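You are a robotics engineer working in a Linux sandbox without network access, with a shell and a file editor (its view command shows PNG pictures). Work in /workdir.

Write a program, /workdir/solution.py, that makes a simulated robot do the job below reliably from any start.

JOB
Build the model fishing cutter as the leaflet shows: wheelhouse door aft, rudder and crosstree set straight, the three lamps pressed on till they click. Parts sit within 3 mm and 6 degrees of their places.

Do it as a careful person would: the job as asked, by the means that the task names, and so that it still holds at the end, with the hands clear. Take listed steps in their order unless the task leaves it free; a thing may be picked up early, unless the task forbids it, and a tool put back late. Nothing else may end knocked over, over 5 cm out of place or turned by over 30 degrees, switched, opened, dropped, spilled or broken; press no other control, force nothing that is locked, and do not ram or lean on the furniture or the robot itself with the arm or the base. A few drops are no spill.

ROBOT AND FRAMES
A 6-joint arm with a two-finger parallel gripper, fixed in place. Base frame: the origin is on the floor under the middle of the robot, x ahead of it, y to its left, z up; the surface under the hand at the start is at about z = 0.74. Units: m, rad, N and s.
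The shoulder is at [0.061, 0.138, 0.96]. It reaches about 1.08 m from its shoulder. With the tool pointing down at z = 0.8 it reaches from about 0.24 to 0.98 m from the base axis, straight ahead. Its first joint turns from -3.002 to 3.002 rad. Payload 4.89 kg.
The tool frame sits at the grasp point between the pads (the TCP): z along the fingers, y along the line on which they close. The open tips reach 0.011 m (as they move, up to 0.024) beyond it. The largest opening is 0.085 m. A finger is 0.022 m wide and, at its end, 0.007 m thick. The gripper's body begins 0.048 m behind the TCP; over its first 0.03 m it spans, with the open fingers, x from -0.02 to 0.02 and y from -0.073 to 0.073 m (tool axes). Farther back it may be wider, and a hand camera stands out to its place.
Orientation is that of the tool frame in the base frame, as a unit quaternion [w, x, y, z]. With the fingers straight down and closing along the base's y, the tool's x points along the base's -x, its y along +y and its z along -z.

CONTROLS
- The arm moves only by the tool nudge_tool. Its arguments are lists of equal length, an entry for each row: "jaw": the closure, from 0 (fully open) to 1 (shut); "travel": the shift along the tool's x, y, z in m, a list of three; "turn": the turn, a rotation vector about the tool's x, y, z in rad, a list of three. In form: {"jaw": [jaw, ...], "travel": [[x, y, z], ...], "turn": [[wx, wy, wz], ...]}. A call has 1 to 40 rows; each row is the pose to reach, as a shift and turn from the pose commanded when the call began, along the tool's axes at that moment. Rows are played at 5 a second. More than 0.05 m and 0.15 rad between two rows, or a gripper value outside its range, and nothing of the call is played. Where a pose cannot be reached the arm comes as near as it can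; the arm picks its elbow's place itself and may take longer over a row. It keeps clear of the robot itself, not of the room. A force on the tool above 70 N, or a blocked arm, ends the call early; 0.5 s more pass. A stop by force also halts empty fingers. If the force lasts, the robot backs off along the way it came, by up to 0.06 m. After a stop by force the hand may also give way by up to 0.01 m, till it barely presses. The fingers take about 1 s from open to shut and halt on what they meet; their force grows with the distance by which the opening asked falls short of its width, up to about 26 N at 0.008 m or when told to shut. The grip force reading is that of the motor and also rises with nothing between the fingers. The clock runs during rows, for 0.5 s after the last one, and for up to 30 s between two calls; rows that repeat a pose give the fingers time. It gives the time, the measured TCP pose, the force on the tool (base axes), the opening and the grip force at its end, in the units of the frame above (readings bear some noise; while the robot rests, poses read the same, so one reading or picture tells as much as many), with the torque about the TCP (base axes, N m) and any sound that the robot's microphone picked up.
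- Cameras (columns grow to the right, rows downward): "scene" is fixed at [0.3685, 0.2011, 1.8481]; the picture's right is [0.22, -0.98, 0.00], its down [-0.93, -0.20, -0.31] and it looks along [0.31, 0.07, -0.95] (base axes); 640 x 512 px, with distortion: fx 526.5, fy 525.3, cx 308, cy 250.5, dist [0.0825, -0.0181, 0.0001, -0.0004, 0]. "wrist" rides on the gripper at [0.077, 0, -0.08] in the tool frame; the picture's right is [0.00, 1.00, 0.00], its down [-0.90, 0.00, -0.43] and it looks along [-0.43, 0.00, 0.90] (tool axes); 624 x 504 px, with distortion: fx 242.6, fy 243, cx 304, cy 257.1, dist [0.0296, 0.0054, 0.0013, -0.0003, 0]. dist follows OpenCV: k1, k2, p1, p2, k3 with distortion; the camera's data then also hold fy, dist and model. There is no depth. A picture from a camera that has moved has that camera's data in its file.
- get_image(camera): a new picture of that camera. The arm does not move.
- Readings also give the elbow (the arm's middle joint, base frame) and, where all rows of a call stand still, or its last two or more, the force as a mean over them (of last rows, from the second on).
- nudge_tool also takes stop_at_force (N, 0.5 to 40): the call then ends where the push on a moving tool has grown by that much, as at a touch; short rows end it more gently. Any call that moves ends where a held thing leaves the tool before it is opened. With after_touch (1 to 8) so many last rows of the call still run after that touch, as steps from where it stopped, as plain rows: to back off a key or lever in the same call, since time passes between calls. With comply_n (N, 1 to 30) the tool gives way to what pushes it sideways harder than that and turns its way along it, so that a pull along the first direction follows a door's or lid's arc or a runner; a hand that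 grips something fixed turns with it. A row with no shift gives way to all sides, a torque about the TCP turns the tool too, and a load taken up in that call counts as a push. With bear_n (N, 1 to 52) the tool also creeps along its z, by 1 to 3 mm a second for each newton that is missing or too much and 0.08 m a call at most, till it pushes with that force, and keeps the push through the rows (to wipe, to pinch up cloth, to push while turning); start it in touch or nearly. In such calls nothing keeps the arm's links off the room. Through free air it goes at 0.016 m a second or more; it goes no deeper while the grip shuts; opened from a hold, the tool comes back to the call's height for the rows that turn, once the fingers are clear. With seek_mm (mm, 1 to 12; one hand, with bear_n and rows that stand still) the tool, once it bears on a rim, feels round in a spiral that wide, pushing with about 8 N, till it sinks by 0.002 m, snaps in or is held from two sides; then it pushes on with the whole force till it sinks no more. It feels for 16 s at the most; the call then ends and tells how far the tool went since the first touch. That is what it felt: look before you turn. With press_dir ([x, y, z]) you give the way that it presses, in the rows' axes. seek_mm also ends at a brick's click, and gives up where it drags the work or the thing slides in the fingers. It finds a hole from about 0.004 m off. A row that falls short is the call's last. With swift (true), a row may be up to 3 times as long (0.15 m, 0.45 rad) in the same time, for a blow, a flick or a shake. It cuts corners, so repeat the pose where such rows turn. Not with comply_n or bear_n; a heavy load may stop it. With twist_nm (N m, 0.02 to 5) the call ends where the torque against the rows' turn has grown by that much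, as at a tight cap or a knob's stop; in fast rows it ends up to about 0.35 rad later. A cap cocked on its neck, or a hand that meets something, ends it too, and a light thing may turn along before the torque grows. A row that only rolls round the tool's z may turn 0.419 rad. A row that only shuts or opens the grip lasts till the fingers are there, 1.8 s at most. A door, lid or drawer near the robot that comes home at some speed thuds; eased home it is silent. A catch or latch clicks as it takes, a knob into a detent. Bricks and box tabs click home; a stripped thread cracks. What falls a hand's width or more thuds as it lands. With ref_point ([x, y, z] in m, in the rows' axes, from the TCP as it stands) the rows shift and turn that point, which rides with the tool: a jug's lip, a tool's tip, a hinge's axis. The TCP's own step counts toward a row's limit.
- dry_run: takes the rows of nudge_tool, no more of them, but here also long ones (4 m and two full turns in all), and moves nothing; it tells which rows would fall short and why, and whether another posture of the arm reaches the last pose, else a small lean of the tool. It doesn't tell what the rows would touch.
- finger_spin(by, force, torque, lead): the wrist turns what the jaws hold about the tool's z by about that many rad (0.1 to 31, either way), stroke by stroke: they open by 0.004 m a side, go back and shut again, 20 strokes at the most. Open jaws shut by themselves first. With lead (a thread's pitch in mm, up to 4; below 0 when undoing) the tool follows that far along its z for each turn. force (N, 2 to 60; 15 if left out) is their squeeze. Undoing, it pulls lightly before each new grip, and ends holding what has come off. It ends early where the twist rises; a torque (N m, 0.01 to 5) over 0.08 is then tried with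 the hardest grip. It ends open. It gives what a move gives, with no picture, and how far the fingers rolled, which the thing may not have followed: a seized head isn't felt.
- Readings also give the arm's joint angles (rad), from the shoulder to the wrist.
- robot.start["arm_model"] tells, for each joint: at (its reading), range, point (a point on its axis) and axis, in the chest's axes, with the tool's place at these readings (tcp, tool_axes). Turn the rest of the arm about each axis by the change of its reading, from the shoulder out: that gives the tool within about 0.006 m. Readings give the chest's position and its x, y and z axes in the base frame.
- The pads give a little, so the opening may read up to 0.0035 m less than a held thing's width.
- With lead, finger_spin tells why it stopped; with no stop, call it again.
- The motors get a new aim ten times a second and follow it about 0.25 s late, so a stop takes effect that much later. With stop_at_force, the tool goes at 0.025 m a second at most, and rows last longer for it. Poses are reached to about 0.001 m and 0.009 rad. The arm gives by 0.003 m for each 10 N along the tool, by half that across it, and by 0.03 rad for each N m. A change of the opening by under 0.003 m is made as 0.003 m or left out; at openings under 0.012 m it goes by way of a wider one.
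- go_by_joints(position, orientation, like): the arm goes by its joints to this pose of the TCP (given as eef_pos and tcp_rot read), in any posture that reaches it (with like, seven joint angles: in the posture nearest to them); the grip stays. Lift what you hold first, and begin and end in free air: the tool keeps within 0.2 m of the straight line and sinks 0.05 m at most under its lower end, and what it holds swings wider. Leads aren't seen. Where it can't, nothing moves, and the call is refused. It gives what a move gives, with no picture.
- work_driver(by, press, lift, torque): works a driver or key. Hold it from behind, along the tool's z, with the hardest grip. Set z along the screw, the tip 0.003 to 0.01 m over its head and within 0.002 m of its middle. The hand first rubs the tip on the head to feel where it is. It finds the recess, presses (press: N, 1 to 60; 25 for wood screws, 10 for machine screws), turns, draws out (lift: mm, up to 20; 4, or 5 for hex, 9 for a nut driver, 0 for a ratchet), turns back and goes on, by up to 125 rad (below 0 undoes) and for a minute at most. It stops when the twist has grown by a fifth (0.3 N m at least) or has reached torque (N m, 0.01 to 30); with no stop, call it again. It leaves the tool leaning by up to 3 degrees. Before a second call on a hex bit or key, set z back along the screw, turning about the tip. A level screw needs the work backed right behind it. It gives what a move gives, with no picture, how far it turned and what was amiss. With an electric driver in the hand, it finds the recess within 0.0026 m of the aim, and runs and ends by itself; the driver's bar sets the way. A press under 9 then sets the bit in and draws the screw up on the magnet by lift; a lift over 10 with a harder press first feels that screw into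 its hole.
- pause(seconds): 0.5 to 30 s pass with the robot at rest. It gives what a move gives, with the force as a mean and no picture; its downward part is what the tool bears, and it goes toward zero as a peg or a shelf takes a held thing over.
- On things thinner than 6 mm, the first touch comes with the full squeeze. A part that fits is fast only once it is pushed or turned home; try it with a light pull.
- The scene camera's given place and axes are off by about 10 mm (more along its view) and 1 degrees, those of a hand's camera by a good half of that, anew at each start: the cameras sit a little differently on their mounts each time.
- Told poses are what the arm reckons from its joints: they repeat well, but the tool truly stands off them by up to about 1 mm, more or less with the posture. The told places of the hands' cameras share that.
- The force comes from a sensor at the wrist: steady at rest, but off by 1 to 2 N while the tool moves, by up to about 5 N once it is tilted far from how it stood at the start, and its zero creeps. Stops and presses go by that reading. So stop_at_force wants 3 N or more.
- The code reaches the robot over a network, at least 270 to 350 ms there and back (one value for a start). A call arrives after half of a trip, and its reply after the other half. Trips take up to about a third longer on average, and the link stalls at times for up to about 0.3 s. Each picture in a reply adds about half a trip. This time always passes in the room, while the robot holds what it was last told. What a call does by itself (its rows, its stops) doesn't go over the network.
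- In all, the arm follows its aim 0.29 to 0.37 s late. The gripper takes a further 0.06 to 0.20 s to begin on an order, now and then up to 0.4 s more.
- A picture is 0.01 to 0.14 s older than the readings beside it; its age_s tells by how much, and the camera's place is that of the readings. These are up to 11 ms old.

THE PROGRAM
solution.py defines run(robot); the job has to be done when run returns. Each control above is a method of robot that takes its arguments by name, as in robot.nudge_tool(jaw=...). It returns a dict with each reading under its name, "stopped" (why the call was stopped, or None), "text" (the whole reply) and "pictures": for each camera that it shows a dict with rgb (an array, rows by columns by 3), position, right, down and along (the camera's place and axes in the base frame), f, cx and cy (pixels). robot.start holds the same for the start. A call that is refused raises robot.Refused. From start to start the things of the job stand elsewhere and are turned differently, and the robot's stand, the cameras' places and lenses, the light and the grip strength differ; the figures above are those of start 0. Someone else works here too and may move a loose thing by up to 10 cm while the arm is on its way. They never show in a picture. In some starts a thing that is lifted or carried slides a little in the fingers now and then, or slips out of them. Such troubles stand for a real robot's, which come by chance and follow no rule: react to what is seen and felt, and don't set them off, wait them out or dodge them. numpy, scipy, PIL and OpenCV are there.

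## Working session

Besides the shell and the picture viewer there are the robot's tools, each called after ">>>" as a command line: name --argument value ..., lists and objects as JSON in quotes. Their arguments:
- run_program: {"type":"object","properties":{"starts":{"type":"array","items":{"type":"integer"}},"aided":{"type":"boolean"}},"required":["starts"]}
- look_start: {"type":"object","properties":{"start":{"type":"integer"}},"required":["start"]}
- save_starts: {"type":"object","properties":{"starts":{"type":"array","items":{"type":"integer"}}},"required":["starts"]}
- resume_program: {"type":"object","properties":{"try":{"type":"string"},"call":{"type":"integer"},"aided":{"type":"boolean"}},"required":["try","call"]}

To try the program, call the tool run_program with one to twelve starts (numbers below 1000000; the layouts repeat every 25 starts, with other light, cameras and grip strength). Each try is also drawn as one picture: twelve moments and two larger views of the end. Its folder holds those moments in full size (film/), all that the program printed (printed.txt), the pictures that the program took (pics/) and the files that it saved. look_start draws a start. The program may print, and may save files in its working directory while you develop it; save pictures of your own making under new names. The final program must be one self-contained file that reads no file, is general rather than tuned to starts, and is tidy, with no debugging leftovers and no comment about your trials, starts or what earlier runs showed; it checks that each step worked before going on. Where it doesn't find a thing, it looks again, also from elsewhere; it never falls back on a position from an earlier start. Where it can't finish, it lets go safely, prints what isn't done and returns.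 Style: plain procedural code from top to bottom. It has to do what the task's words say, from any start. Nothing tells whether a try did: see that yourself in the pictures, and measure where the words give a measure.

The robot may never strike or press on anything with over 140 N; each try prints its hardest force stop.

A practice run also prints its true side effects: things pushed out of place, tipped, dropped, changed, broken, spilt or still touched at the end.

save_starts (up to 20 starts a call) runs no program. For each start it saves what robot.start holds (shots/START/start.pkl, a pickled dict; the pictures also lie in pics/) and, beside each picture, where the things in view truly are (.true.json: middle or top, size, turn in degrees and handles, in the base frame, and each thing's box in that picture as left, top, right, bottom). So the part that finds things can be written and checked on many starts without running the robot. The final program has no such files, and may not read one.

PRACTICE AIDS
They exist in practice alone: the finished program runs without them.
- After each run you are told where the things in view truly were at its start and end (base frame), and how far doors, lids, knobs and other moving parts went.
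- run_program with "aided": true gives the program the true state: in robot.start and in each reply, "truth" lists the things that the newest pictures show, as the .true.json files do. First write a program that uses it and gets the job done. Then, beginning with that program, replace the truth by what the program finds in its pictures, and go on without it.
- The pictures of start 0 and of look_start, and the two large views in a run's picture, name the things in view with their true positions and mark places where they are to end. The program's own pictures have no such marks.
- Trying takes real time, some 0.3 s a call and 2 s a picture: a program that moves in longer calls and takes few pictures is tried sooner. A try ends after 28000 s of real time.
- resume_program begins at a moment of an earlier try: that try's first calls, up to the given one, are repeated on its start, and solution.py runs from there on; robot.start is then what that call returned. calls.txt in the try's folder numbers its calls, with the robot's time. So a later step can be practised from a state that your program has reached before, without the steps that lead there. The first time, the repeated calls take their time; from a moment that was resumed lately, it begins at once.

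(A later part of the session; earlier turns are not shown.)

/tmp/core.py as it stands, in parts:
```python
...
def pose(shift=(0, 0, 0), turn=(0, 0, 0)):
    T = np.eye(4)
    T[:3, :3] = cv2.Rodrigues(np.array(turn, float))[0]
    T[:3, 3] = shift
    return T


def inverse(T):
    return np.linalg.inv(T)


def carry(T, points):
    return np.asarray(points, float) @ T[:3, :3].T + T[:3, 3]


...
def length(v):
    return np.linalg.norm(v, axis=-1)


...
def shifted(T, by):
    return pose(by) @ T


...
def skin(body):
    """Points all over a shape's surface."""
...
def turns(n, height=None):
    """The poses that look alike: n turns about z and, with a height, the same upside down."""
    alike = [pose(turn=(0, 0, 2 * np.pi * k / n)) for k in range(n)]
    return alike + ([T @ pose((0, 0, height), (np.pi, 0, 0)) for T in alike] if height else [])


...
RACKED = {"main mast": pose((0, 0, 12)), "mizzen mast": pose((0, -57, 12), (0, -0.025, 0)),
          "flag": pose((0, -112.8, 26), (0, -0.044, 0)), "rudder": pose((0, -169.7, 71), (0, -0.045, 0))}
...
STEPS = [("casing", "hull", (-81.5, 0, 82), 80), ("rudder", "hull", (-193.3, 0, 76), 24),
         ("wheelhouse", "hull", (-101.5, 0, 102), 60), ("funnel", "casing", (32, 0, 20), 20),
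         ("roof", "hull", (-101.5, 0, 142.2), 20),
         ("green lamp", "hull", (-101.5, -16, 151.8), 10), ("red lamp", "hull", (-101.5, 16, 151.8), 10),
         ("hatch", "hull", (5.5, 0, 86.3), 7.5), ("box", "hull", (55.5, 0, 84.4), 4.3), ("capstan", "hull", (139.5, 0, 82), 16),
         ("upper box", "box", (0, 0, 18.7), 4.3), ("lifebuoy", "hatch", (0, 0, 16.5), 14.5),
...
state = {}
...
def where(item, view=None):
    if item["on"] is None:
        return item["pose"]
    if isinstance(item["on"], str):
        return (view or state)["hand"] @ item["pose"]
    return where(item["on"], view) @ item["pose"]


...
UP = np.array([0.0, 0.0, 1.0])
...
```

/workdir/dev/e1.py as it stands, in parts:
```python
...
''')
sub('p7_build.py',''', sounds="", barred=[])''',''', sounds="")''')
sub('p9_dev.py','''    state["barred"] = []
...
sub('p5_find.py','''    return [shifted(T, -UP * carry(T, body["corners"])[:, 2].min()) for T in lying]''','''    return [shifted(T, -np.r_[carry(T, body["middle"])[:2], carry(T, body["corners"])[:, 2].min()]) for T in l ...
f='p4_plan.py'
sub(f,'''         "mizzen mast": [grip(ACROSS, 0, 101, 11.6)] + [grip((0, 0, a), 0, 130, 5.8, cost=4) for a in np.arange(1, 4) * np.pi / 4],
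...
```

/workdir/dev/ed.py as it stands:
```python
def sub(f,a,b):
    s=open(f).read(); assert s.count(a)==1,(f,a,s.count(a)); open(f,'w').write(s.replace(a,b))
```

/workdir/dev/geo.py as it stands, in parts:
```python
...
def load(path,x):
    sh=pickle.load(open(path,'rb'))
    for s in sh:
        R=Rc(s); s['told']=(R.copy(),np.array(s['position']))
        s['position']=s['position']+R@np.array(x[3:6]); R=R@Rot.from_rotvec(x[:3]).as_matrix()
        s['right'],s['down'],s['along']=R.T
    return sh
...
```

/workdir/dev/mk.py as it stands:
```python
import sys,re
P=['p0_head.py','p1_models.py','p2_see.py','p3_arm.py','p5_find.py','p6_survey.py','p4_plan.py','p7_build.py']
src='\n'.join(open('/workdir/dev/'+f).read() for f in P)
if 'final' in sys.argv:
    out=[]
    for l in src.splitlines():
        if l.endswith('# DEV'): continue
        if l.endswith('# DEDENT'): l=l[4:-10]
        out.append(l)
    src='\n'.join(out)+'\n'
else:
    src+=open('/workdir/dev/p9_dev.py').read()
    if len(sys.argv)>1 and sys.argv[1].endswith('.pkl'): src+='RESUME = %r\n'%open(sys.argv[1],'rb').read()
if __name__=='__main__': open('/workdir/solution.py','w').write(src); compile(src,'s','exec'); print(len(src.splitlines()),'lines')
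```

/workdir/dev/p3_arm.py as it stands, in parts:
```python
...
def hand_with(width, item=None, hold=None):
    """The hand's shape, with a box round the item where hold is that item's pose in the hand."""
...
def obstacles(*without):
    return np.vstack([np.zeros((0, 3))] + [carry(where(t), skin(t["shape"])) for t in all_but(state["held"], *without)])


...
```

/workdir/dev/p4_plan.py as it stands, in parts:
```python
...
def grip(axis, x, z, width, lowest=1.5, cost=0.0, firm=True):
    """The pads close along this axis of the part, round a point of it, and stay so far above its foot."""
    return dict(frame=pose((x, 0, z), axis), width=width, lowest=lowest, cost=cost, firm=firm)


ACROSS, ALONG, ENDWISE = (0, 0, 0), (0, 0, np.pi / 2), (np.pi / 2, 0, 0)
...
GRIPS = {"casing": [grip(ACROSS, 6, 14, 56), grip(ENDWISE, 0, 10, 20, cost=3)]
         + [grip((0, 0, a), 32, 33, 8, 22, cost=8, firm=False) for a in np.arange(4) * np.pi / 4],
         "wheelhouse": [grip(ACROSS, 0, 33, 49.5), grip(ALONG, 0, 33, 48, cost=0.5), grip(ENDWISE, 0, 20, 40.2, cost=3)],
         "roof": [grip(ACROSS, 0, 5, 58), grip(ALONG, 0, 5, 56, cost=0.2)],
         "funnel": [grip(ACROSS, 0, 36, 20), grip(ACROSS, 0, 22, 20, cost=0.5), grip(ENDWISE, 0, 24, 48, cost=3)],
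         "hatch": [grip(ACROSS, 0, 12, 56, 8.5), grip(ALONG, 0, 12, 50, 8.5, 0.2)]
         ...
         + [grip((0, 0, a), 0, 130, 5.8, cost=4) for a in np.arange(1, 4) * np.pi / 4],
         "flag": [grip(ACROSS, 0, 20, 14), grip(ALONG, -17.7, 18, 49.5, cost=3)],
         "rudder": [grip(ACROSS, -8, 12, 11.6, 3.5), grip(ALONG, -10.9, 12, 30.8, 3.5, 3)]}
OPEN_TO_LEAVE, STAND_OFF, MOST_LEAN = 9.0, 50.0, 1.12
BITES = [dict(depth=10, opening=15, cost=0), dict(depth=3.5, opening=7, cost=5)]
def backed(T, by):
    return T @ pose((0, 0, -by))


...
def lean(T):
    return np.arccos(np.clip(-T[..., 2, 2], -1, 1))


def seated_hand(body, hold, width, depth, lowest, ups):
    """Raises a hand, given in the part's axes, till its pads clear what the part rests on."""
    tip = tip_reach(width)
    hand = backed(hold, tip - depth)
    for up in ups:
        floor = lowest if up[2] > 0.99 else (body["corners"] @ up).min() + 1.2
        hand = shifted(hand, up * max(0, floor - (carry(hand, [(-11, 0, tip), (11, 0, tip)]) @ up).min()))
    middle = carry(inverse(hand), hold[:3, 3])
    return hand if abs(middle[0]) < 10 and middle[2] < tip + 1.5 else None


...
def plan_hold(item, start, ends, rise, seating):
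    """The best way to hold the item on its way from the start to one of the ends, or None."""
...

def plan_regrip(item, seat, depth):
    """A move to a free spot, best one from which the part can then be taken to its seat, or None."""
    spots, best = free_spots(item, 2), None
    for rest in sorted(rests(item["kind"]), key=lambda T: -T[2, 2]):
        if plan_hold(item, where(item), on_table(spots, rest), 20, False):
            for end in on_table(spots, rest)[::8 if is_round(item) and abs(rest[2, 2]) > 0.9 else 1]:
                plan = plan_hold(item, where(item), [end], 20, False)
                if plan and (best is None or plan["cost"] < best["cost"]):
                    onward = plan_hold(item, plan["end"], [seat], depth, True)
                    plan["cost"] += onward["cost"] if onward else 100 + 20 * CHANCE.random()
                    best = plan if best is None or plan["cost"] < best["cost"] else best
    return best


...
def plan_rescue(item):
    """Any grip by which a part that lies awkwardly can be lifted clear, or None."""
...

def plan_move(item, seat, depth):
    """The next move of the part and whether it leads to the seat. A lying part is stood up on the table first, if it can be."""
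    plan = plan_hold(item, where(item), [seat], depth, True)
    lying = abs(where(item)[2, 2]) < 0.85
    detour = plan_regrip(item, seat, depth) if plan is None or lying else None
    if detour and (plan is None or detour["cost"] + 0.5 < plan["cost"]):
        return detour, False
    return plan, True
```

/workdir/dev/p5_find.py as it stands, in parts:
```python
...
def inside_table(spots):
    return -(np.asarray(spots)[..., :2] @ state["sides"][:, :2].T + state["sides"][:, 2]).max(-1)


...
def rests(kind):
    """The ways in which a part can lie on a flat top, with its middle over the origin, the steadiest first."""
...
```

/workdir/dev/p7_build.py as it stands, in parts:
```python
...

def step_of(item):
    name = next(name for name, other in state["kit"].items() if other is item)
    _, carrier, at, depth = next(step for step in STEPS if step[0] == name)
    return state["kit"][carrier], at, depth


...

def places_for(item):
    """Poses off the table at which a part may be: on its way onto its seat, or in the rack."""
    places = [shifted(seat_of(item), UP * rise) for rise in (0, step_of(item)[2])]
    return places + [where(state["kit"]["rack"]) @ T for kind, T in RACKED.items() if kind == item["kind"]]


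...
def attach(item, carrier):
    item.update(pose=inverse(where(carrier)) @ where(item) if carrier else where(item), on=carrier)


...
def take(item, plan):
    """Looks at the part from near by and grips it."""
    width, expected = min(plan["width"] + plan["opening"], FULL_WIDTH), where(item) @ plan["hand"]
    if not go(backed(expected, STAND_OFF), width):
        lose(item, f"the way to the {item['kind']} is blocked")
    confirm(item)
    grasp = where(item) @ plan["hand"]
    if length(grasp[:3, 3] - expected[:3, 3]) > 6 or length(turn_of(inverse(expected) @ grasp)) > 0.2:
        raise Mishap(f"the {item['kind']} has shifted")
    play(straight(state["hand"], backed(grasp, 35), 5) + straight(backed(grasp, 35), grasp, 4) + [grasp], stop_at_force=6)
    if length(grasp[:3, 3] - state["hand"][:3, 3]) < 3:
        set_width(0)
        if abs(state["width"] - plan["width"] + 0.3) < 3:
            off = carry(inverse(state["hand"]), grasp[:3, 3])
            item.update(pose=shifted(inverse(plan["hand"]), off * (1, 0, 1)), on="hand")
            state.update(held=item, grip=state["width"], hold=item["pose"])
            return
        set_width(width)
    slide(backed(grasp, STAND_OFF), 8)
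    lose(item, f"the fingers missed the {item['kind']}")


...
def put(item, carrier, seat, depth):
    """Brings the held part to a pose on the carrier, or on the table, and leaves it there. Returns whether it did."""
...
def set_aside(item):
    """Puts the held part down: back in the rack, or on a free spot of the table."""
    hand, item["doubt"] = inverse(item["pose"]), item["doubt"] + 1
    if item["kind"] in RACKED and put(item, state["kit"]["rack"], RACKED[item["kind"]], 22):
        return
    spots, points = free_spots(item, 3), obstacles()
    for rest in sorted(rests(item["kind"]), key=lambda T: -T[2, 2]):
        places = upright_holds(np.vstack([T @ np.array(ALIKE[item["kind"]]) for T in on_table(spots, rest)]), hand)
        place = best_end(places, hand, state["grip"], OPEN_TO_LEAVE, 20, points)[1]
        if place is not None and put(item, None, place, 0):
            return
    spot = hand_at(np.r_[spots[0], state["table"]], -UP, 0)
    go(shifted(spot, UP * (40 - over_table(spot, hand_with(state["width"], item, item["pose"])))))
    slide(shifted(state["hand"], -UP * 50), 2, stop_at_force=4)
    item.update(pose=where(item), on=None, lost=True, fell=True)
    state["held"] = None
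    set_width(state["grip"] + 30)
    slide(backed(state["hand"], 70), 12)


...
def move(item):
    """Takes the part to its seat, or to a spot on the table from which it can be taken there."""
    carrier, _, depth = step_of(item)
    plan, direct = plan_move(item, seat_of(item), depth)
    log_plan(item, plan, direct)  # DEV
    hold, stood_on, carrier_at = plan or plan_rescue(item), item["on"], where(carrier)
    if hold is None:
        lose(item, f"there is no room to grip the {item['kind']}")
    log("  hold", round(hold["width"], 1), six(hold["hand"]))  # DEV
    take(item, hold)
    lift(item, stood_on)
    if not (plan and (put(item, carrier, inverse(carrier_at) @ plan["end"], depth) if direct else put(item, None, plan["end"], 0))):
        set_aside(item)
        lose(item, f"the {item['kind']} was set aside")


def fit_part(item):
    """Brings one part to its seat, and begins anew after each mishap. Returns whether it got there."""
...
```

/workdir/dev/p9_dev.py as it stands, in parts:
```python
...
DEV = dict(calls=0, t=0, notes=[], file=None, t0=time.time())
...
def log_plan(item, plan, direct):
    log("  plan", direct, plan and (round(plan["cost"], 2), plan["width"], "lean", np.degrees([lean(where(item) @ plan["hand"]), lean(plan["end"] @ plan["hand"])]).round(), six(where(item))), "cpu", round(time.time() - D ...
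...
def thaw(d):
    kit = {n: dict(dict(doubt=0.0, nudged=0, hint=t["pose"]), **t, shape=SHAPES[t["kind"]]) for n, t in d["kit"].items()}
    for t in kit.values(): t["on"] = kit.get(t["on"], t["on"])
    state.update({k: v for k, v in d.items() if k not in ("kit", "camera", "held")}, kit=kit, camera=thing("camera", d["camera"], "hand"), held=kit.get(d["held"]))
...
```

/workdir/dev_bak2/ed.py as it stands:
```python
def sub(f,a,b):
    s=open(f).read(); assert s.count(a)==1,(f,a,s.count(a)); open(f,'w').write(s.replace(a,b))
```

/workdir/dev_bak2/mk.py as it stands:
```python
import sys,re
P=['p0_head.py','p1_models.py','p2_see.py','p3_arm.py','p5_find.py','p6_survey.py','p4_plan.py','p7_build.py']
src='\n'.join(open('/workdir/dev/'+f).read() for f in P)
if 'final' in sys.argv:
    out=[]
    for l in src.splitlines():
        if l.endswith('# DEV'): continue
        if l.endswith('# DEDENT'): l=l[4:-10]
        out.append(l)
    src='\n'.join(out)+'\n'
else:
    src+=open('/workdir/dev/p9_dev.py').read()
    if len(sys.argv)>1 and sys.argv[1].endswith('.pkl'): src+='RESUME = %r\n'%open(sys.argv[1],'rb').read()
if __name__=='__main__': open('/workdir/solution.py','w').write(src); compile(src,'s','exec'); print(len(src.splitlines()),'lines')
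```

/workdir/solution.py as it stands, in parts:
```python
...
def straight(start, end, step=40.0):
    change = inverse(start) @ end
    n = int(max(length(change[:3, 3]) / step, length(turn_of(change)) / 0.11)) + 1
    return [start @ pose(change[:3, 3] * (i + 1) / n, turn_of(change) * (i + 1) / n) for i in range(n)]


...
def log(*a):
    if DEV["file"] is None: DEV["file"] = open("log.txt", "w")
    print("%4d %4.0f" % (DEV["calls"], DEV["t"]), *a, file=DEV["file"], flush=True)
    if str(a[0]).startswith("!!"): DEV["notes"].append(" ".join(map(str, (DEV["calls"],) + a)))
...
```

```bash
cd /workdir/dev; cat > e2.py <<'E'
from ed import sub
f='p4_plan.py'
sub(f,'OPEN_TO_LEAVE, STAND_OFF, MOST_LEAN = 9.0, 50.0, 1.12','OPEN_TO_LEAVE, STAND_OFF, MOST_LEAN, RACK_DEPTH = 9.0, 50.0, 1.12, 22')
sub(f,'''def seated_hand(''','''def is_lying(T):
    return abs(T[2, 2]) < 0.85


def step_of(item):
    """What carries the part in the end, its place on that, and how far it slides on."""
    name = next(name for name, other in state["kit"].items() if other is item)
    _, carrier, at, depth = next(step for step in STEPS if step[0] == name)
    return state["kit"][carrier], at, depth


def seat_of(item):
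    carrier, at, _ = step_of(item)
    return where(carrier) @ pose(at)


def rack_seats(item):
    return [where(state["kit"]["rack"]) @ RACKED[item["kind"]] @ S for S in turns(2) if item["kind"] in RACKED]


def seated_hand(''')
sub(f,'''def plan_regrip(item, seat, depth):
''','''def plan_seating(item, start):
    """The best way from the start to the part's seat or, for a lying part that has none, to the rack. Or None."""
    carrier, _, depth = step_of(item)
    plan, extra = plan_hold(item, start, [seat_of(item)], depth, True), 0
    if plan is None and item["kind"] in RACKED and is_lying(start):
        carrier, depth = state["kit"]["rack"], RACK_DEPTH
        plan, extra = plan_hold(item, start, rack_seats(item), depth, True), 5
    return plan and dict(plan, cost=plan["cost"] + extra, carrier=carrier, seat=inverse(where(carrier)) @ plan["end"], depth=depth)


def plan_regrip(item):
''')
sub(f,'''                    onward = plan_hold(item, plan["end"], [seat], depth, True)
''','''                    onward = plan_seating(item, plan["end"])
''')
sub(f,'''                    best = plan if best is None or plan["cost"] < best["cost"] else best
    return best
''','''                    best = plan if best is None or plan["cost"] < best["cost"] else best
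    return best and dict(best, carrier=None, seat=best["end"], depth=0)
''')
s=open(f).read(); s=s[:s.index('def plan_move(')]+'''def plan_move(item):
    """The next move of the part, or None. A lying part is stood up on the table first, if that makes it easier to seat."""
    plan = plan_seating(item, where(item))
    detour = plan_regrip(item) if plan is None or is_lying(where(item)) else None
    return detour if detour and (plan is None or detour["cost"] + 0.5 < plan["cost"]) else plan
'''; open(f,'w').write(s)
f='p7_build.py'
s=open(f).read(); a=s.index('def step_of('); b=s.index('def places_for('); open(f,'w').write(s[:a]+s[b:])
sub(f,'''    places = [shifted(seat_of(item), UP * rise) for rise in (0, step_of(item)[2])]
    return places + [where(state["kit"]["rack"]) @ T for kind, T in RACKED.items() if kind == item["kind"]]
''','''    return [shifted(seat_of(item), UP * rise) for rise in (0, step_of(item)[2])] + rack_seats(item)
''')
sub(f,'''RACKED[item["kind"]], 22):''','''RACKED[item["kind"]], RACK_DEPTH):''')
sub(f,'''    """Takes the part to its seat, or to a spot on the table from which it can be taken there."""
    carrier, _, depth = step_of(item)
    plan, direct = plan_move(item, seat_of(item), depth)
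    log_plan(item, plan, direct)  # DEV
    hold, stood_on, carrier_at = plan or plan_rescue(item), item["on"], where(carrier)
''','''    """Takes the part to its seat, or to a place from which it can be taken there."""
    plan = plan_move(item)
    log_plan(item, plan, plan and plan["carrier"] and plan["carrier"]["kind"])  # DEV
    hold, stood_on = plan or plan_rescue(item), item["on"]
''')
sub(f,'''    if not (plan and (put(item, carrier, inverse(carrier_at) @ plan["end"], depth) if direct else put(item, None, plan["end"], 0))):
''','''    if not (plan and put(item, plan["carrier"], plan["seat"], plan["depth"])):
''')
E
python e2.py
cat > t13.py <<'E'
exec(open('h.py').read())
for s in map(int,sys.argv[1:]):
    thaw(pickle.load(open('/tmp/state%d.pkl'%s,'rb')))
    out=[]; t0=time.time()
    for name,*_ in STEPS:
        item=state['kit'][name]; carrier,_,depth=step_of(item); txt=name[:8]; direct=False
        for k in range(4):
            plan=plan_move(item)
            if plan is None: txt+=' NONE'; break
            direct=plan['carrier'] is carrier
            txt+=' %s%d/%d(%.1f)'%('' if direct else 'R',*np.degrees([lean(where(item)@plan['hand']),lean(plan['end']@plan['hand'])]).round(),plan['cost'])
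            if direct: break
            item.update(pose=plan['end'],on=None)
        item.update(pose=plan['end'] if plan and direct else seat_of(item),on=None); attach(item,carrier)
        out.append(txt)
    print(s,round(time.time()-t0),' | '.join(out),flush=True)
E
(python t13.py 0 1 2 3 4 5 > /tmp/a.txt 2>&1 &) ; python t13.py 6 7 8 9 10 11; sleep 5; cat /tmp/a.txt
```

```text
6 76 casing 30/30(6.0) | rudder 3/0(1.0) | wheelhou 0/0(0.3) | funnel 0/0(0.1) | roof 8/8(1.4) | green la R7/7(7.6) R45/45(3.9) 0/0(0.1) | red lamp R7/8(8.2) R45/45(3.9) 0/0(0.1) | hatch 0/0(1.9) | box R8/8(1.8) 8/8(0.6) | capstan 15/15(2.4) | upper bo 30/30(5.3) | lifebuoy 0/0(0.9) | mizzen m 1/0(0.6) | main mas 0/0(0.0) | flag 3/0(0.7) | crosstre 0/0(0.4) | yellow l R45/45(4.1) 0/0(0.2)
7 52 casing 8/8(3.0) | rudder 3/0(1.1) | wheelhou 0/0(0.3) | funnel 0/0(0.1) | roof 0/0(0.6) | green la R45/45(3.9) 0/0(0.1) | red lamp R45/45(4.1) 0/0(0.1) | hatch 15/15(2.7) | box 8/8(0.8) | capstan 0/0(0.0) | upper bo 0/0(1.0) | lifebuoy 0/0(1.2) | mizzen m 1/0(0.7) | main mas 0/0(0.1) | flag 3/0(0.8) | crosstre 15/15(1.4) | yellow l R0/0(7.1) R45/45(4.0) 0/0(0.2)
8 54 casing R15/15(2.0) 0/0(0.7) | rudder 3/0(0.7) | wheelhou 0/0(0.6) | funnel 0/0(0.1) | roof 0/0(0.5) | green la R45/45(4.1) 0/0(0.1) | red lamp R30/60(4.5) 0/0(0.1) | hatch 0/0(1.8) | box 8/8(1.8) | capstan 0/0(0.1) | upper bo 0/0(1.0) | lifebuoy 0/0(0.9) | mizzen m 1/0(0.4) | main mas 0/0(0.0) | flag 3/0(0.5) | crosstre 0/0(0.6) | yellow l R45/45(4.1) 0/0(0.2)
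9 54 casing 0/0(1.0) | rudder 3/0(1.1) | wheelhou 8/8(1.9) | funnel 0/0(0.1) | roof 8/8(1.1) | green la R0/0(7.1) R45/45(3.9) 0/0(0.1) | red lamp R45/45(3.9) 0/0(0.1) | hatch 15/15(2.7) | box 8/8(0.6) | capstan 8/8(0.4) | upper bo 0/0(0.9) | lifebuoy 0/0(0.9) | mizzen m 1/0(0.7) | main mas 0/0(0.0) | flag 3/0(0.8) | crosstre 23/23(3.3) | yellow l R45/45(5.5) 0/0(0.2)
10 64 casing R30/30(10.5) 0/0(0.8) | rudder 3/0(1.1) | wheelhou 8/8(1.8) | funnel 0/0(0.1) | roof 8/8(0.8) | green la R15/15(13.4) R45/45(3.9) 0/0(0.1) | red lamp R45/45(4.0) 0/0(0.1) | hatch 0/0(2.0) | box 8/8(0.8) | capstan 0/0(0.0) | upper bo 0/0(1.0) | lifebuoy 0/0(0.9) | mizzen m 1/0(0.8) | main mas 8/8(0.3) | flag 3/0(0.9) | crosstre 0/0(0.4) | yellow l R45/45(4.3) 0/0(0.2)
11 100 casing 0/0(1.1) | rudder 3/0(1.0) | wheelhou 0/0(0.3) | funnel 0/0(0.1) | roof 0/0(0.7) | green la R0/0(8.1) R45/45(4.1) 0/0(0.1) | red lamp R52/38(4.3) 0/0(0.1) | hatch 0/0(2.0) | box 0/0(0.9) | capstan 0/0(0.0) | upper bo 0/0(0.9) | lifebuoy 8/8(1.4) | mizzen m 1/0(0.6) | main mas 0/0(0.0) | flag 3/0(0.7) | crosstre 0/0(0.4) | yellow l R7/7(7.1) R45/45(4.0) 0/0(0.2)
0 61 casing 0/0(1.3) | rudder 20/23(6.0) | wheelhou 8/8(1.3) | funnel 0/0(0.0) | roof 8/8(0.6) | green la R0/0(7.2) R45/45(4.1) 8/8(0.4) | red lamp R7/8(7.5) R45/45(4.3) 8/8(0.4) | hatch 0/0(1.8) | box 8/8(0.4) | capstan 0/0(0.0) | upper bo 0/0(0.7) | lifebuoy 0/0(0.9) | mizzen m 14/15(1.4) | main mas 8/8(0.3) | flag 12/15(2.3) | crosstre 0/0(0.4) | yellow l R45/45(3.9) 0/0(0.2)
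1 58 casing R30/30(10.7) 0/0(1.1) | rudder 3/0(1.0) | wheelhou 0/0(0.6) | funnel 8/8(0.4) | roof 30/30(4.7) | green la R0/0(8.2) R45/45(4.2) 0/0(0.1) | red lamp R45/45(3.9) 0/0(0.1) | hatch 0/0(2.1) | box 8/8(0.7) | capstan 0/0(0.0) | upper bo 0/0(0.9) | lifebuoy 0/0(0.9) | mizzen m 1/0(0.7) | main mas 0/0(0.0) | flag 3/0(0.8) | crosstre 38/38(7.0) | yellow l R45/45(3.9) 0/0(0.2)
2 73 casing 0/0(1.2) | rudder 3/0(1.1) | wheelhou 0/0(0.9) | funnel 0/0(0.0) | roof 0/0(0.3) | green la R37/52(4.0) 0/0(0.0) | red lamp R45/45(3.8) 0/0(0.1) | hatch 23/23(5.9) | box R0/0(0.8) 8/8(0.5) | capstan 15/15(1.0) | upper bo 8/8(1.9) | lifebuoy 0/0(0.9) | mizzen m 1/0(0.7) | main mas 8/8(0.3) | flag 3/0(0.8) | crosstre 8/8(0.5) | yellow l R45/45(4.2) 8/8(0.5)
3 46 casing 0/0(1.1) | rudder 3/0(1.1) | wheelhou 0/0(0.5) | funnel 0/0(0.1) | roof 0/0(0.9) | green la R45/45(3.8) 0/0(0.1) | red lamp R45/45(3.9) 0/0(0.1) | hatch 0/0(1.9) | box 8/8(1.2) | capstan 0/0(0.2) | upper bo 8/8(1.8) | lifebuoy 0/0(0.9) | mizzen m 1/0(0.7) | main mas 0/0(0.0) | flag 3/0(0.9) | crosstre 0/0(0.6) | yellow l R45/45(4.0) 0/0(0.2)
4 58 casing 0/0(1.4) | rudder 3/0(0.9) | wheelhou 0/0(0.7) | funnel 0/0(0.1) | roof 0/0(0.8) | green la R45/45(4.0) 0/0(0.1) | red lamp R7/7(8.0) R45/45(4.1) 0/0(0.1) | hatch 0/0(2.0) | box 8/8(0.9) | capstan 0/0(0.1) | upper bo 0/0(1.1) | lifebuoy 0/0(1.0) | mizzen m 1/0(0.6) | main mas 0/0(0.0) | flag 3/0(0.7) | crosstre 0/0(0.6) | yellow l R38/52(4.6) 0/0(0.2)
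5 51 casing 0/0(1.8) | rudder 3/0(1.0) | wheelhou 0/0(0.3) | funnel 0/0(0.1) | roof 0/0(0.4) | green la R15/15(13.8) R45/45(4.1) 0/0(0.1) | red lamp R45/45(3.9) 0/0(0.1) | hatch 0/0(3.2) | box 8/8(0.9) | capstan 0/0(0.0) | upper bo 0/0(0.9) | lifebuoy 0/0(0.9) | mizzen m 1/0(0.6) | main mas 0/0(0.0) | flag 3/0(0.7) | crosstre 0/0(0.3) | yellow l R45/45(3.9) 0/0(0.2)
```

```bash
cd /workdir/dev; cat > t40.py <<'E'
exec(open('h.py').read())
rng=np.random.default_rng(int(sys.argv[1]))
for s in map(int,sys.argv[3:]):
  for kind in sys.argv[2].split(','):
    kind=kind.replace('_',' ')
    thaw(pickle.load(open('/tmp/state%d.pkl'%s,'rb')))
    for name,*_ in STEPS:
        if name==kind: break
        item=state['kit'][name]; item.update(pose=seat_of(item),on=None); attach(item,step_of(item)[0])
    item=state['kit'][kind]; P0=where(item); carrier=step_of(item)[0]
    for rep in range(2):
        R=[r for r in rests(kind) if is_lying(r)]
        while True:
            xy=P0[:2,3]+rng.normal(size=2)*90
            T=pose((*xy,state['table']),(0,0,rng.uniform(0,6.28)))@R[rng.integers(len(R))]
            if inside_table(xy)>50 and KDTree(obstacles(item)).query(carry(T,skin(item['shape'])))[0].min()>10: break
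        item.update(pose=T,on=None); txt=''; t0=time.time()
        for k in range(5):
            plan=plan_move(item)
            if plan is None: txt+=' NONE rescue=%s'%bool(plan_rescue(item)); break
            txt+=' %s%d/%d(%.1f,w%d)'%(plan['carrier']['kind'] if plan['carrier'] else 'R',*np.degrees([lean(where(item)@plan['hand']),lean(plan['end']@plan['hand'])]).round(),plan['cost'],plan['width'])
            if plan['carrier'] is carrier: break
            item.update(pose=plan['end'],on=None)
        print(s,kind,round(length(xy-(60,0))),round(time.time()-t0),'s',txt,flush=True)
E
(timeout 560 python t40.py 1 mizzen_mast,flag,rudder,main_mast 0 2 5 > /tmp/a.txt 2>&1 &) ; timeout 560 python t40.py 2 mizzen_mast,flag,rudder,main_mast 6 8 11; sleep 5; cat /tmp/a.txt
```

```text
6 mizzen mast 831 19 s  R3/3(17.0,w11) rack60/30(15.7,w5) hull1/0(0.8,w11)
6 mizzen mast 712 14 s  R3/3(12.0,w11) hull60/30(10.7,w5)
6 flag 740 20 s  R45/39(4.2,w14) mizzen mast7/0(0.7,w14)
6 flag 728 1 s  NONE rescue=True
6 rudder 803 24 s  R5/5(18.0,w30) R42/45(7.5,w30) hull0/0(0.8,w11)
6 rudder 544 13 s  R35/52(8.8,w30) hull0/0(0.8,w11)
6 main mast 894 24 s  R0/0(8.1,w11) hull60/30(6.7,w11)
6 main mast 952 1 s  NONE rescue=True
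8 mizzen mast 822 11 s  hull30/8(1.4,w11)
8 mizzen mast 899 11 s  R8/8(1.9,w11) hull30/8(1.7,w11)
8 flag 842 1 s  NONE rescue=True
8 flag 665 1 s  NONE rescue=True
8 rudder 705 8 s  R42/45(7.1,w30) hull0/0(0.5,w11)
8 rudder 589 13 s  R53/60(7.4,w11) hull0/0(0.5,w11)
8 main mast 913 13 s  R15/15(7.9,w11) hull60/30(6.8,w11)
8 main mast 678 18 s  R8/7(7.6,w11) hull60/30(6.8,w11)
11 mizzen mast 717 11 s  hull60/30(11.4,w5)
11 mizzen mast 592 24 s  R47/45(5.8,w11) hull30/8(1.8,w11)
11 flag 529 1 s  NONE rescue=True
11 flag 535 20 s  R45/39(3.9,w14) mizzen mast7/0(0.6,w14)
11 rudder 457 21 s  R1/1(18.4,w11) R53/60(7.2,w11) hull0/0(1.0,w11)
11 rudder 775 24 s  R1/1(19.0,w11) R53/60(7.2,w11) hull0/0(0.8,w11)
11 main mast 703 21 s  R7/7(7.4,w11) hull60/30(6.6,w11)
11 main mast 486 16 s  R0/0(6.8,w11) hull60/30(6.6,w11)
0 mizzen mast 737 10 s  hull23/15(2.3,w11)
0 mizzen mast 979 1 s  NONE rescue=False
0 flag 772 1 s  NONE rescue=True
0 flag 778 28 s  R0/0(6.8,w14) R45/39(5.4,w14) mizzen mast9/15(2.2,w14)
0 rudder 871 29 s  R3/3(11.9,w11) R41/45(7.6,w11) hull23/23(4.2,w11)
0 rudder 791 16 s  R53/60(12.0,w11) hull23/23(4.6,w11)
0 main mast 949 11 s  R23/23(8.7,w11) hull60/30(6.7,w11)
0 main mast 891 12 s  R8/8(8.1,w11) hull60/30(6.7,w11)
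2 mizzen mast 717 9 s  hull30/8(2.1,w11)
2 mizzen mast 803 21 s  R47/45(5.5,w11) hull30/8(1.3,w11)
2 flag 720 1 s  NONE rescue=True
2 flag 663 10 s  R38/46(4.3,w14) mizzen mast7/0(1.0,w14)
2 rudder 756 10 s  R42/45(7.1,w30) hull0/0(0.5,w11)
2 rudder 941 15 s  R11/11(6.9,w11) R41/45(4.2,w11) hull0/0(0.5,w11)
2 main mast 797 13 s  R15/15(7.3,w11) hull60/30(6.8,w11)
2 main mast 1049 10 s  R30/30(8.9,w11) hull60/30(6.7,w11)
5 mizzen mast 576 10 s  hull60/30(10.9,w5)
5 mizzen mast 837 29 s  R2/2(100.7,w11) R2/2(100.8,w11) R2/2(100.2,w11) R32/60(6.1,w11) hull30/8(1.6,w11)
5 flag 898 1 s  NONE rescue=True
5 flag 764 1 s  NONE rescue=True
5 rudder 615 25 s  R1/1(18.7,w11) R61/52(7.2,w11) hull0/0(0.9,w11)
5 rudder 749 7 s  R33/52(4.6,w11) hull0/0(1.0,w11)
5 main mast 835 14 s  R15/15(8.7,w11) hull60/30(7.0,w11)
5 main mast 989 12 s  R15/15(7.8,w11) hull60/30(6.7,w11)
```

```bash
cd /workdir/runs; for r in $(ls -d 0*); do if [ -f $r/log.txt ]; then n=$(grep -c "== flag" $r/log.txt); if [ $n -gt 2 ]; then echo $r $n; fi; fi; done; grep -h "mishap" 0*/log.txt | grep "slipped" | sed 's/.*mishap: //' | sort | uniq -c; cd ../dev; python - <<'E'
exec(open('h.py').read())
state['table']=740
for k in GRIPS:
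    print(k,[ (T[2,:3].round(2).tolist()) for T in rests(k)])
E
```

```text
012_start10 5
012_start5 4
012_start8 3
014_start27 4
014_start29 3
014_start31 4
014_start34 6
      5 the box slipped out
      2 the capstan slipped out
      6 the casing slipped out
      1 the crosstree slipped out
      2 the flag slipped out
      3 the funnel slipped out
      1 the green lamp slipped out
      4 the hatch slipped out
      3 the lifebuoy slipped out
      1 the main mast slipped out
      3 the mizzen mast slipped out
      3 the red lamp slipped out
      1 the roof slipped out
      3 the rudder slipped out
      5 the wheelhouse slipped out
      1 the yellow lamp slipped out
casing [[0.0, 0.0, 1.0], [0.23, 0.0, -0.97], [0.0, 0.61, -0.79], [0.0, -0.61, -0.79], [0.0, 1.0, 0.0], [0.0, -1.0, 0.0], [-0.8, 0.0, -0.6], [-1.0, 0.0, 0.0], [1.0, 0.0, 0.0]]
wheelhouse [[-0.0, 0.0, -1.0], [0.0, 0.0, 1.0], [-1.0, 0.0, 0.0], [0.0, 1.0, 0.0], [0.0, -1.0, 0.0], [1.0, 0.0, 0.0]]
roof [[0.0, 0.0, 1.0], [1.0, 0.0, 0.0], [0.0, 1.0, 0.0]]
funnel [[-0.26, 0.97, -0.0], [-0.0, 0.0, -1.0], [0.0, 0.0, 1.0]]
hatch [[0.0, 0.0, 1.0], [0.6, 0.0, -0.8], [0.0, 0.55, -0.84], [1.0, 0.0, 0.0], [0.0, 1.0, 0.0]]
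box [[-0.0, 0.0, -1.0], [0.0, 0.0, 1.0], [1.0, 0.0, 0.0], [0.78, 0.0, 0.63], [0.0, 1.0, 0.0]]
capstan [[-0.71, 0.71, 0.01], [-0.0, 0.0, -1.0], [0.0, 0.0, 1.0]]
crosstree [[0.0, 0.0, 1.0], [1.0, 0.0, 0.0], [0.0, 1.0, 0.0]]
lifebuoy [[0.0, 0.0, 1.0]]
red lamp [[-0.71, 0.71, -0.0], [0.0, 0.0, 1.0], [-0.24, 0.24, -0.94]]
green lamp [[-0.71, 0.71, -0.0], [0.0, 0.0, 1.0], [-0.24, 0.24, -0.94]]
yellow lamp [[-0.71, 0.71, -0.0], [0.0, 0.0, 1.0], [-0.24, 0.24, -0.94]]
main mast [[-0.26, 0.97, 0.0]]
mizzen mast [[0.05, 1.0, 0.0], [0.05, -1.0, 0.0], [0.77, 0.0, -0.64], [0.61, 0.0, 0.79]]
flag [[0.13, 0.99, -0.0], [0.13, -0.99, -0.0], [0.11, 0.03, 0.99], [-0.02, 0.0, -1.0], [1.0, 0.0, 0.0]]
rudder [[0.0, 1.0, 0.05], [0.0, -1.0, 0.05], [0.92, 0.0, -0.4], [-1.0, 0.0, 0.08], [-0.0, 0.0, -1.0], [0.0, 0.0, 1.0]]
```

```bash
cd /workdir/dev; cat drop.py; for r in 014 013 012 011 010 009; do for d in ../runs/${r}_*; do echo $d $(grep -h "slipped" $d/log.txt | sed 's/!! mishap: the//' | tr '\n' ';'); done; done
```

```text
_play, _put = play, put
DROP = dict(rng=None, armed=False, seen=set())
def put(item, carrier, seat, depth):
    if DROP["rng"] is None: DROP["rng"] = np.random.default_rng(int(state["kit"]["hull"]["pose"][0, 3] * 1000) % 100000)
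    DROP["armed"] = carrier is not None and carrier["kind"] != "rack" and id(item) not in DROP["seen"] and DROP["rng"].random() < PDROP
    if carrier is not None: DROP["seen"].add(id(item))
    return _put(item, carrier, seat, depth)
def play(poses, **options):
    item = state["held"]
    if DROP["armed"] and item and not options and len(poses) > 3:
        H = inverse(state["kit"]["hull"]["pose"])
        at = np.array([carry(H @ T @ item["pose"], item["shape"]["middle"]) for T in poses])
        over = np.flatnonzero(np.abs(at[:, 1]) < np.interp(at[:, 0], *np.transpose(RAIL)[:2], 0, 0) + 25)
        over = [k for k in over if abs(at[k, 0]) < 215 and length(at[k, :2] - at[-1, :2]) > 8]
        if len(over):
            k = DROP["rng"].choice(over); DROP["armed"] = False
            _play(poses[:k + 1])
            log("!! TEST DROP", item["kind"], at[k].round())
            state["robot"].nudge_tool(jaw=[max(0, 1 - (state["width"] + 12) / 85.2)] * 4, travel=[[0, 0, 0]] * 4, turn=[[0, 0, 0]] * 4)
            return _play([state["hand"]] * 4)
    return _play(poses, **options)
PDROP = 0.4
../runs/014_start27
../runs/014_start29
../runs/014_start31
../runs/014_start32
../runs/014_start34
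../runs/014_start36
../runs/013_start0
../runs/012_start0 41 154 rudder slipped out;
../runs/012_start1
../runs/012_start10
../runs/012_start3 29 119 casing slipped out;
../runs/012_start5
../runs/012_start8 248 888 hatch slipped out;
../runs/011_start0
../runs/010_start0 60 206 wheelhouse slipped out;
../runs/010_start11 28 110 casing slipped out;
../runs/010_start3 488 1677 yellow lamp slipped out;
../runs/009_start0
../runs/009_start1
../runs/009_start10
../runs/009_start11
../runs/009_start2
../runs/009_start3
../runs/009_start4
../runs/009_start5
../runs/009_start6
../runs/009_start7
../runs/009_start8
../runs/009_start9grep: ../runs/009_start0/log.txt: No such file or directory
grep: ../runs/009_start1/log.txt: No such file or directory
grep: ../runs/009_start10/log.txt: No such file or directory
grep: ../runs/009_start11/log.txt: No such file or directory
grep: ../runs/009_start2/log.txt: No such file or directory
grep: ../runs/009_start3/log.txt: No such file or directory
grep: ../runs/009_start4/log.txt: No such file or directory
grep: ../runs/009_start5/log.txt: No such file or directory
grep: ../runs/009_start6/log.txt: No such file or directory
grep: ../runs/009_start7/log.txt: No such file or directory
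grep: ../runs/009_start8/log.txt: No such file or directory
grep: ../runs/009_start9/log.txt: No such file or directory
```

```bash
cd /workdir/runs; for p in "012_start0 41" "012_start3 29" "012_start8 248" "010_start0 60" "010_start11 28" "010_start3 488"; do set -- $p; echo "--- $1"; awk -v n=$2 '$1>=n-3 && $1<=n+14' $1/log.txt | grep -v "^ *[0-9]* *[0-9]*        " | cut -c1-170 | grep -E "plan|go|slip|locate|play" | head -14; done
```

```text
--- 012_start0
  38  145    play 14 {'stop_at_force': 6} [-0.5 -0.3  0.2] [ 0.2 -0.8  0.4] 26.0   
  39  148    play 4  [0.1 0.  0. ] [ 0.1 -0.6  0.5] 12.0   
  40  151    play 10  [0.  0.3 0.4] [ 0.4 -0.4  0. ] 12.0   
  40  151   go [949. 369. 906.] height 1027 spare 2.0 [-8, 1]
  41  154    play 24  [-166.2   88.8   -2.2] [ 0.3 -0.7 -0.2] 0.0 stopped in row 5: the held thing left the tool; the commanded pose is now the measured one  
  41  154 !! mishap: the rudder slipped out
  42  156    play 5  [-0.2 -0.1  0.3] [ 0.1 -0.8  0.3] 0.0   
  42  156   go [572. 671. 990.] height 990 spare 10.0 [20, 20]
  43  158    play 7  [-0.5 -0.1 -0.3] [ 0.1  0.1 -0.1] 85.2   
  44  158   go [629. 610. 976.] height 976 spare 10.0 [20, 20]
  45  164    play 20  [ 0.3 -0.5 -0.2] [-1.1  0.7 -0.9] 85.2   
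  46  164   go [518. 581. 968.] height 968 spare 10.0 [20, 20]
  47  172    play 31  [ 0.1  0.5 -0.1] [ 0.7 -0.8  0.5] 85.2   
  48  172   go [513. 717. 974.] height 968 spare 10.0 [20, 20]
--- 012_start3
  27  114    play 13 {'stop_at_force': 6} [ 0.1 -0.1 -0.2] [-0.1  0.3 -0.1] 71.2   
  28  117    play 4  [-0.1  0.1  0.2] [-0.3 -0.3 -0.3] 56.0   
  29  119    play 6  [ 0.   0.5 -0.2] [-0.5  0.2 -0.8] 36.0 stopped in row 6: the held thing left the tool; the commanded pose is now the measured one  
  29  119 !! mishap: the casing slipped out
  30  121    play 5  [-0.1 -0.1  0.3] [-0.5  0.  -0.7] 0.0   
  30  121   go [ 275. -817.  991.] height 830 spare 10.0 [20, 20]
  31  126    play 20  [ 0.1  0.8 -0.5] [-0.2 -0.1 -0.5] 85.2   
  32  126   go [ 192. -824.  977.] height 977 spare 10.0 [20, 20]
  33  131    play 20  [ 0.1 -0.9  0. ] [-0.2  0.9 -0.8] 85.2   
  34  131   go [ 238. -718.  969.] height 969 spare 10.0 [20, 20]
  35  139    play 30  [-0.  0.  1.] [-0.3 -0.4 -0.2] 85.2   
  36  139   go [ 348. -798.  975.] height 972 spare 10.0 [20, 20]
  37  148    play 36  [ 0.2  0.3 -1. ] [-1.  -0.8 -0.3] 85.2   
  38  148  locate casing 0.91 [ 269.89 -815.1   741.04   -0.     -0.   -167.19]
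--- 012_start8
 245  879    play 13 {'stop_at_force': 6} [ 0.3  0.2 -0.4] [-0.2 -0.3  1.2] 70.8   
 246  882    play 4  [ 0.  -0.1  0.4] [-0.1 -0.3  1.2] 56.0   
 247  884    play 6  [0.1 0.2 0.4] [ 0.2 -0.6 -0.4] 56.0   
 247  884   go [ 461. -634.  898.] height 984 spare 2.0 [-2, 18]
 248  888    play 23  [-104.5 -104.    86.2] [0.1 0.  0.1] 3.2 stopped in row 13: the held thing left the tool; the commanded pose is now the measured one ['heard: thud, 
 248  888 !! mishap: the hatch slipped out
 249  890    play 4  [ 0.   0.2 -0.3] [ 0.7  0.6 -0.2] 0.0   
 249  890   go [ 365. -745.  991.] height 991 spare 10.0 [20, 20]
 250  898    play 32  [-0.4 -0.1  0.8] [0.6 0.3 0.5] 85.2   
 251  898   go [ 284. -763.  977.] height 977 spare 10.0 [20, 20]
 252  903    play 19  [ 0.6  0.1 -0. ] [ 0.9 -1.2  0.8] 85.2   
 253  903   go [ 315. -652.  968.] height 968 spare 10.0 [20, 20]
 254  911    play 31  [ 0.2 -0.4  0.3] [ 0.7 -2.4 -0.9] 85.2   
 255  911   go [ 434. -717.  975.] height 969 spare 10.0 [20, 20]
--- 010_start0
  57  198    play 7 {'stop_at_force': 6} [ 0.2 -0.1 -0.1] [-0.1 -0.1  0.1] 64.4   
  58  200    play 4  [-0.1  0.   0.2] [-0.9  0.  -0.1] 50.0   
  59  202    play 6  [-1.  -0.2 -0.2] [-0.2 -0.1 -0.7] 50.0   
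  59  202   go [854. 374. 980.] height 849 spare 4.6 [-2, 20]
  60  206    play 35  [-180.2 -414.9  -82.5] [-0.3 -0.7 -0.2] 1.2 stopped in row 13: the held thing left the tool; the commanded pose is now the measured one ['heard: thu
  60  206 !! mishap: the wheelhouse slipped out
  61  208    play 5  [0.  0.1 0. ] [-0.1 -0.1 -0.6] 0.0   
  61  208   go [682. -39. 990.] height 927 spare 10.0 [20, 20]
  62  216    play 35  [ 0.  -0.4  0.3] [ 0.5  0.4 -0.3] 85.2   
  63  223    play 31  [-0.1  0.8 -0.2] [-0.4  0.4 -0.8] 85.2   
  64  223   go [ 664. -119.  976.] height 976 spare 10.0 [20, 20]
  65  229    play 20  [ 0.1 -0.8  0.6] [ 0.4  0.1 -0.5] 85.2   
  66  229   go [576. -42. 968.] height 968 spare 10.0 [20, 20]
  67  238    play 33  [0.2 0.3 0.4] [ 0.4 -1.4  0.5] 85.2   
--- 010_start11
  25  104    play 3  [ 0.3 -0.2  0.1] [0.7 0.2 0.6] 71.2   
  26  106    play 7 {'stop_at_force': 6} [-0.1  0.3  0.6] [ 1.  -0.4  0.6] 71.2   
  27  108    play 4  [-0.2  0.1  0.3] [ 1.  -0.3  3.1] 55.9   
  28  110    play 6  [-0.1  0.1 -0.4] [ 0.5 -0.9 -0.8] 30.8 stopped in row 6: the held thing left the tool; the commanded pose is now the measured one  
  28  110 !! mishap: the casing slipped out
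  29  112    play 5  [-0.3  0.  -0.2] [ 0.3 -0.5 -0.2] 0.0   
  29  112   go [ 725. -477.  989.] height 828 spare 10.0 [20, 20]
  30  120    play 33  [-0.4  0.1  0.2] [-0.1 -0.9 -0.7] 85.2   
  31  127    play 29  [0.5 0.2 0.1] [ 0.4 -0.8  0. ] 85.2   
  32  127   go [ 665. -535.  975.] height 975 spare 10.0 [20, 20]
  33  132    play 20  [-0.2 -0.2 -0.5] [ 0.1 -0.8  0.6] 85.2   
  34  132   go [ 633. -424.  967.] height 967 spare 10.0 [20, 20]
  35  140    play 31  [0.6 0.  0.6] [-0.3  0.8  0.1] 85.2   
  36  140   go [ 769. -415.  973.] height 968 spare 10.0 [20, 20]
--- 010_start3
 485 1672    play 4  [0.3 0.1 0.5] [-0.5 -0.9  0. ] 14.4   
 487 1676    play 6  [0.1 0.5 4.3] [-0.8 -1.2  9.1] 14.4   
 488 1677    play 19 {'stop_at_force': 4} [ 0.1 -0.6 14.3] [-0.7 -0.8 -0.1] 0.0 stopped in row 4: the held thing left the tool; the commanded pose is now the measured one
 488 1677 !! mishap: the yellow lamp slipped out
 489 1679    play 5  [-0.1  0.4 -0.5] [-0.8 -0.8 -0.5] 0.0   
 489 1679   go [ 416. -678.  991.] height 991 spare 8.2 [20, 20]
 490 1685    play 22  [ 0.2 -0.4  0.9] [-0.2 -0.4 -0.4] 85.2   
 491 1687    play 6  [-0.1 -0.1 -0.5] [ 0.1 -0.3 -0.4] 85.2   
 492 1687   go [ 337. -703.  977.] height 977 spare 5.1 [20, 20]
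 493 1692    play 20  [-0.3  0.7  0.1] [ 0.1  0.8 -1. ] 85.2   
 494 1692   go [ 358. -590.  969.] height 999 spare 10.0 [20, 20]
 495 1701    play 34  [ 0.3 -0.2  0.2] [ 0.3 -0.5  0.3] 85.2   
 496 1701   go [ 483. -643.  975.] height 1000 spare 10.0 [20, 20]
 497 1711    play 40  [ 0.  -0.1 -0.3] [-0.3 -1.4  0.7] 84.8   
```

```bash
cd /workdir/dev; cat > e3.py <<'E'
from ed import sub
sub('p4_plan.py','''         "flag": [grip(ACROSS, 0, 20, 14), grip(ALONG, -17.7, 18, 49.5, cost=3)],''','''         "flag": [grip(ACROSS, 0, 20, 14)] + [grip((0, 0, np.pi / 2 + a), -17.7, 18, 49.3, cost=3, firm=False) for a in (-0.13, 0.13)],''')
E
python e3.py; cat > t41.py <<'E'
exec(open('h.py').read())
thaw(pickle.load(open('/tmp/state2.pkl','rb')))
item=state['kit']['flag']
for rest in rests('flag')[:2]:
  for ch in GRIPS['flag'][1:]:
    for pitch in (0,0.5,0.78):
      for side in turns(2):
        hold=ch['frame']@side@pose(turn=(0,pitch,0))@pose(turn=(np.pi,0,0))
        H=rest@hold
        if abs(H[2,1])<0.3 and lean(H)<MOST_LEAN:
            h=seated_hand(item['shape'],hold,ch['width'],10,1.5,[rest[2,:3],UP])
            print(rest[2,:3],pitch,H[2,1].round(2),lean(H).round(2),None if h is None else (carry(rest@h,hand_with(49.3)['corners'])[:,2].min().round(1), h[:3,3]))
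E
python t41.py; timeout 500 python t40.py 2 flag 6 8 11 2 5
```

```text
[ 0.1346  0.9909 -0.    ] 0.5 0.01 1.07 (np.float64(1.0), array([-15.5141,  16.2918,  27.7828]))
[ 0.1346  0.9909 -0.    ] 0.78 0.01 0.79 (np.float64(1.0), array([-15.136 ,  19.1676,  25.9248]))
[ 0.1346  0.9909 -0.    ] 0.5 0.26 1.09 (np.float64(-7.1), array([-16.9675,  15.7922,  27.7828]))
[ 0.1346  0.9909 -0.    ] 0.78 0.26 0.82 (np.float64(-7.1), array([-17.2384,  18.654 ,  25.9248]))
[ 0.1346 -0.9909 -0.    ] 0.5 -0.26 1.09 (np.float64(-7.1), array([-16.9675, -15.7922,  27.7828]))
[ 0.1346 -0.9909 -0.    ] 0.78 -0.26 0.82 (np.float64(-7.1), array([-17.2384, -18.654 ,  25.9248]))
[ 0.1346 -0.9909 -0.    ] 0.5 -0.01 1.07 (np.float64(1.0), array([-15.5141, -16.2918,  27.7828]))
[ 0.1346 -0.9909 -0.    ] 0.78 -0.01 0.79 (np.float64(1.0), array([-15.136 , -19.1676,  25.9248]))
6 flag 776 20 s  R0/0(104.7,w49) R45/43(12.1,w49) mizzen mast7/0(0.5,w14)
6 flag 657 9 s  R45/43(12.1,w49) mizzen mast7/0(0.5,w14)
8 flag 793 19 s  R37/46(3.8,w14) mizzen mast7/0(0.3,w14)
8 flag 733 10 s  R30/61(14.0,w49) mizzen mast7/0(0.4,w14)
11 flag 553 20 s  R53/39(13.0,w49) mizzen mast7/0(0.6,w14)
11 flag 731 44 s  R8/8(103.8,w49) R0/0(103.6,w49) R45/46(12.8,w49) mizzen mast7/0(0.6,w14)
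2 flag 715 20 s  R45/43(11.9,w49) mizzen mast7/0(0.3,w14)
2 flag 628 19 s  R45/43(12.0,w49) mizzen mast7/0(0.3,w14)
5 flag 674 16 s  R37/46(4.2,w14) mizzen mast7/0(0.7,w14)
5 flag 696 5 s  NONE rescue=True
```

```bash
cd /workdir/dev; cat > e4.py <<'E'
from ed import sub
sub('p4_plan.py','''49.3, cost=3, firm=False) for a''','''49.3, cost=3) for a''')
sub('p7_build.py','''    play(straight(state["hand"], backed(grasp, 35), 5)''','''    if item["kind"] == "flag" and is_lying(where(item)):
        # Its cloth is so thin that the tips have to go right down to the table.
        grasp = shifted(grasp, -UP * 1.5)
    play(straight(state["hand"], backed(grasp, 35), 5)''')
E
python e4.py
cat > drop2.py <<'E'

_play, _put, _build = play, put, build
DROP = dict(rng=None, armed=False, seen=set())
def build(names):
    if len(names) > 15:
        ONLY = ["mizzen mast", "main mast", "flag"]
        for name in ["rudder"] + ONLY:
            try:
                log("!! RESULT", name, fit_part(state["kit"][name]))
            except GiveUp as e:
                log("!! RESULT", name, e)
                if name == "mizzen mast": return
def put(item, carrier, seat, depth):
    if DROP["rng"] is None: DROP["rng"] = np.random.default_rng(int(state["kit"]["hull"]["pose"][0, 3] * 1000) % 100000)
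    DROP["armed"] = carrier is not None and id(item) not in DROP["seen"]
    if carrier is not None: DROP["seen"].add(id(item))
    return _put(item, carrier, seat, depth)
def play(poses, **options):
    item = state["held"]
    if DROP["armed"] and item and not options and len(poses) > 3:
        at = np.array([carry(T @ item["pose"], item["shape"]["middle"]) for T in poses])
        H = inverse(state["kit"]["hull"]["pose"])
        over = [k for k in range(len(at)) if inside_table(at[k]) > 130 and abs(carry(H, at[k])[1]) > 130][:8]
        if not over: over = [int(np.argmax(inside_table(at)[:6]))]
        k = DROP["rng"].choice(over); DROP["armed"] = False
        _play(poses[:k + 1])
        log("!! TEST DROP", item["kind"], at[k].round())
        state["robot"].nudge_tool(jaw=[max(0, 1 - (state["width"] + 12) / 85.2)] * 4, travel=[[0, 0, 0]] * 4, turn=[[0, 0, 0]] * 4)
        return _play([state["hand"]] * 4)
    return _play(poses, **options)
E
python mk.py; cat drop2.py >> ../solution.py
```

```text
1765 lines
```

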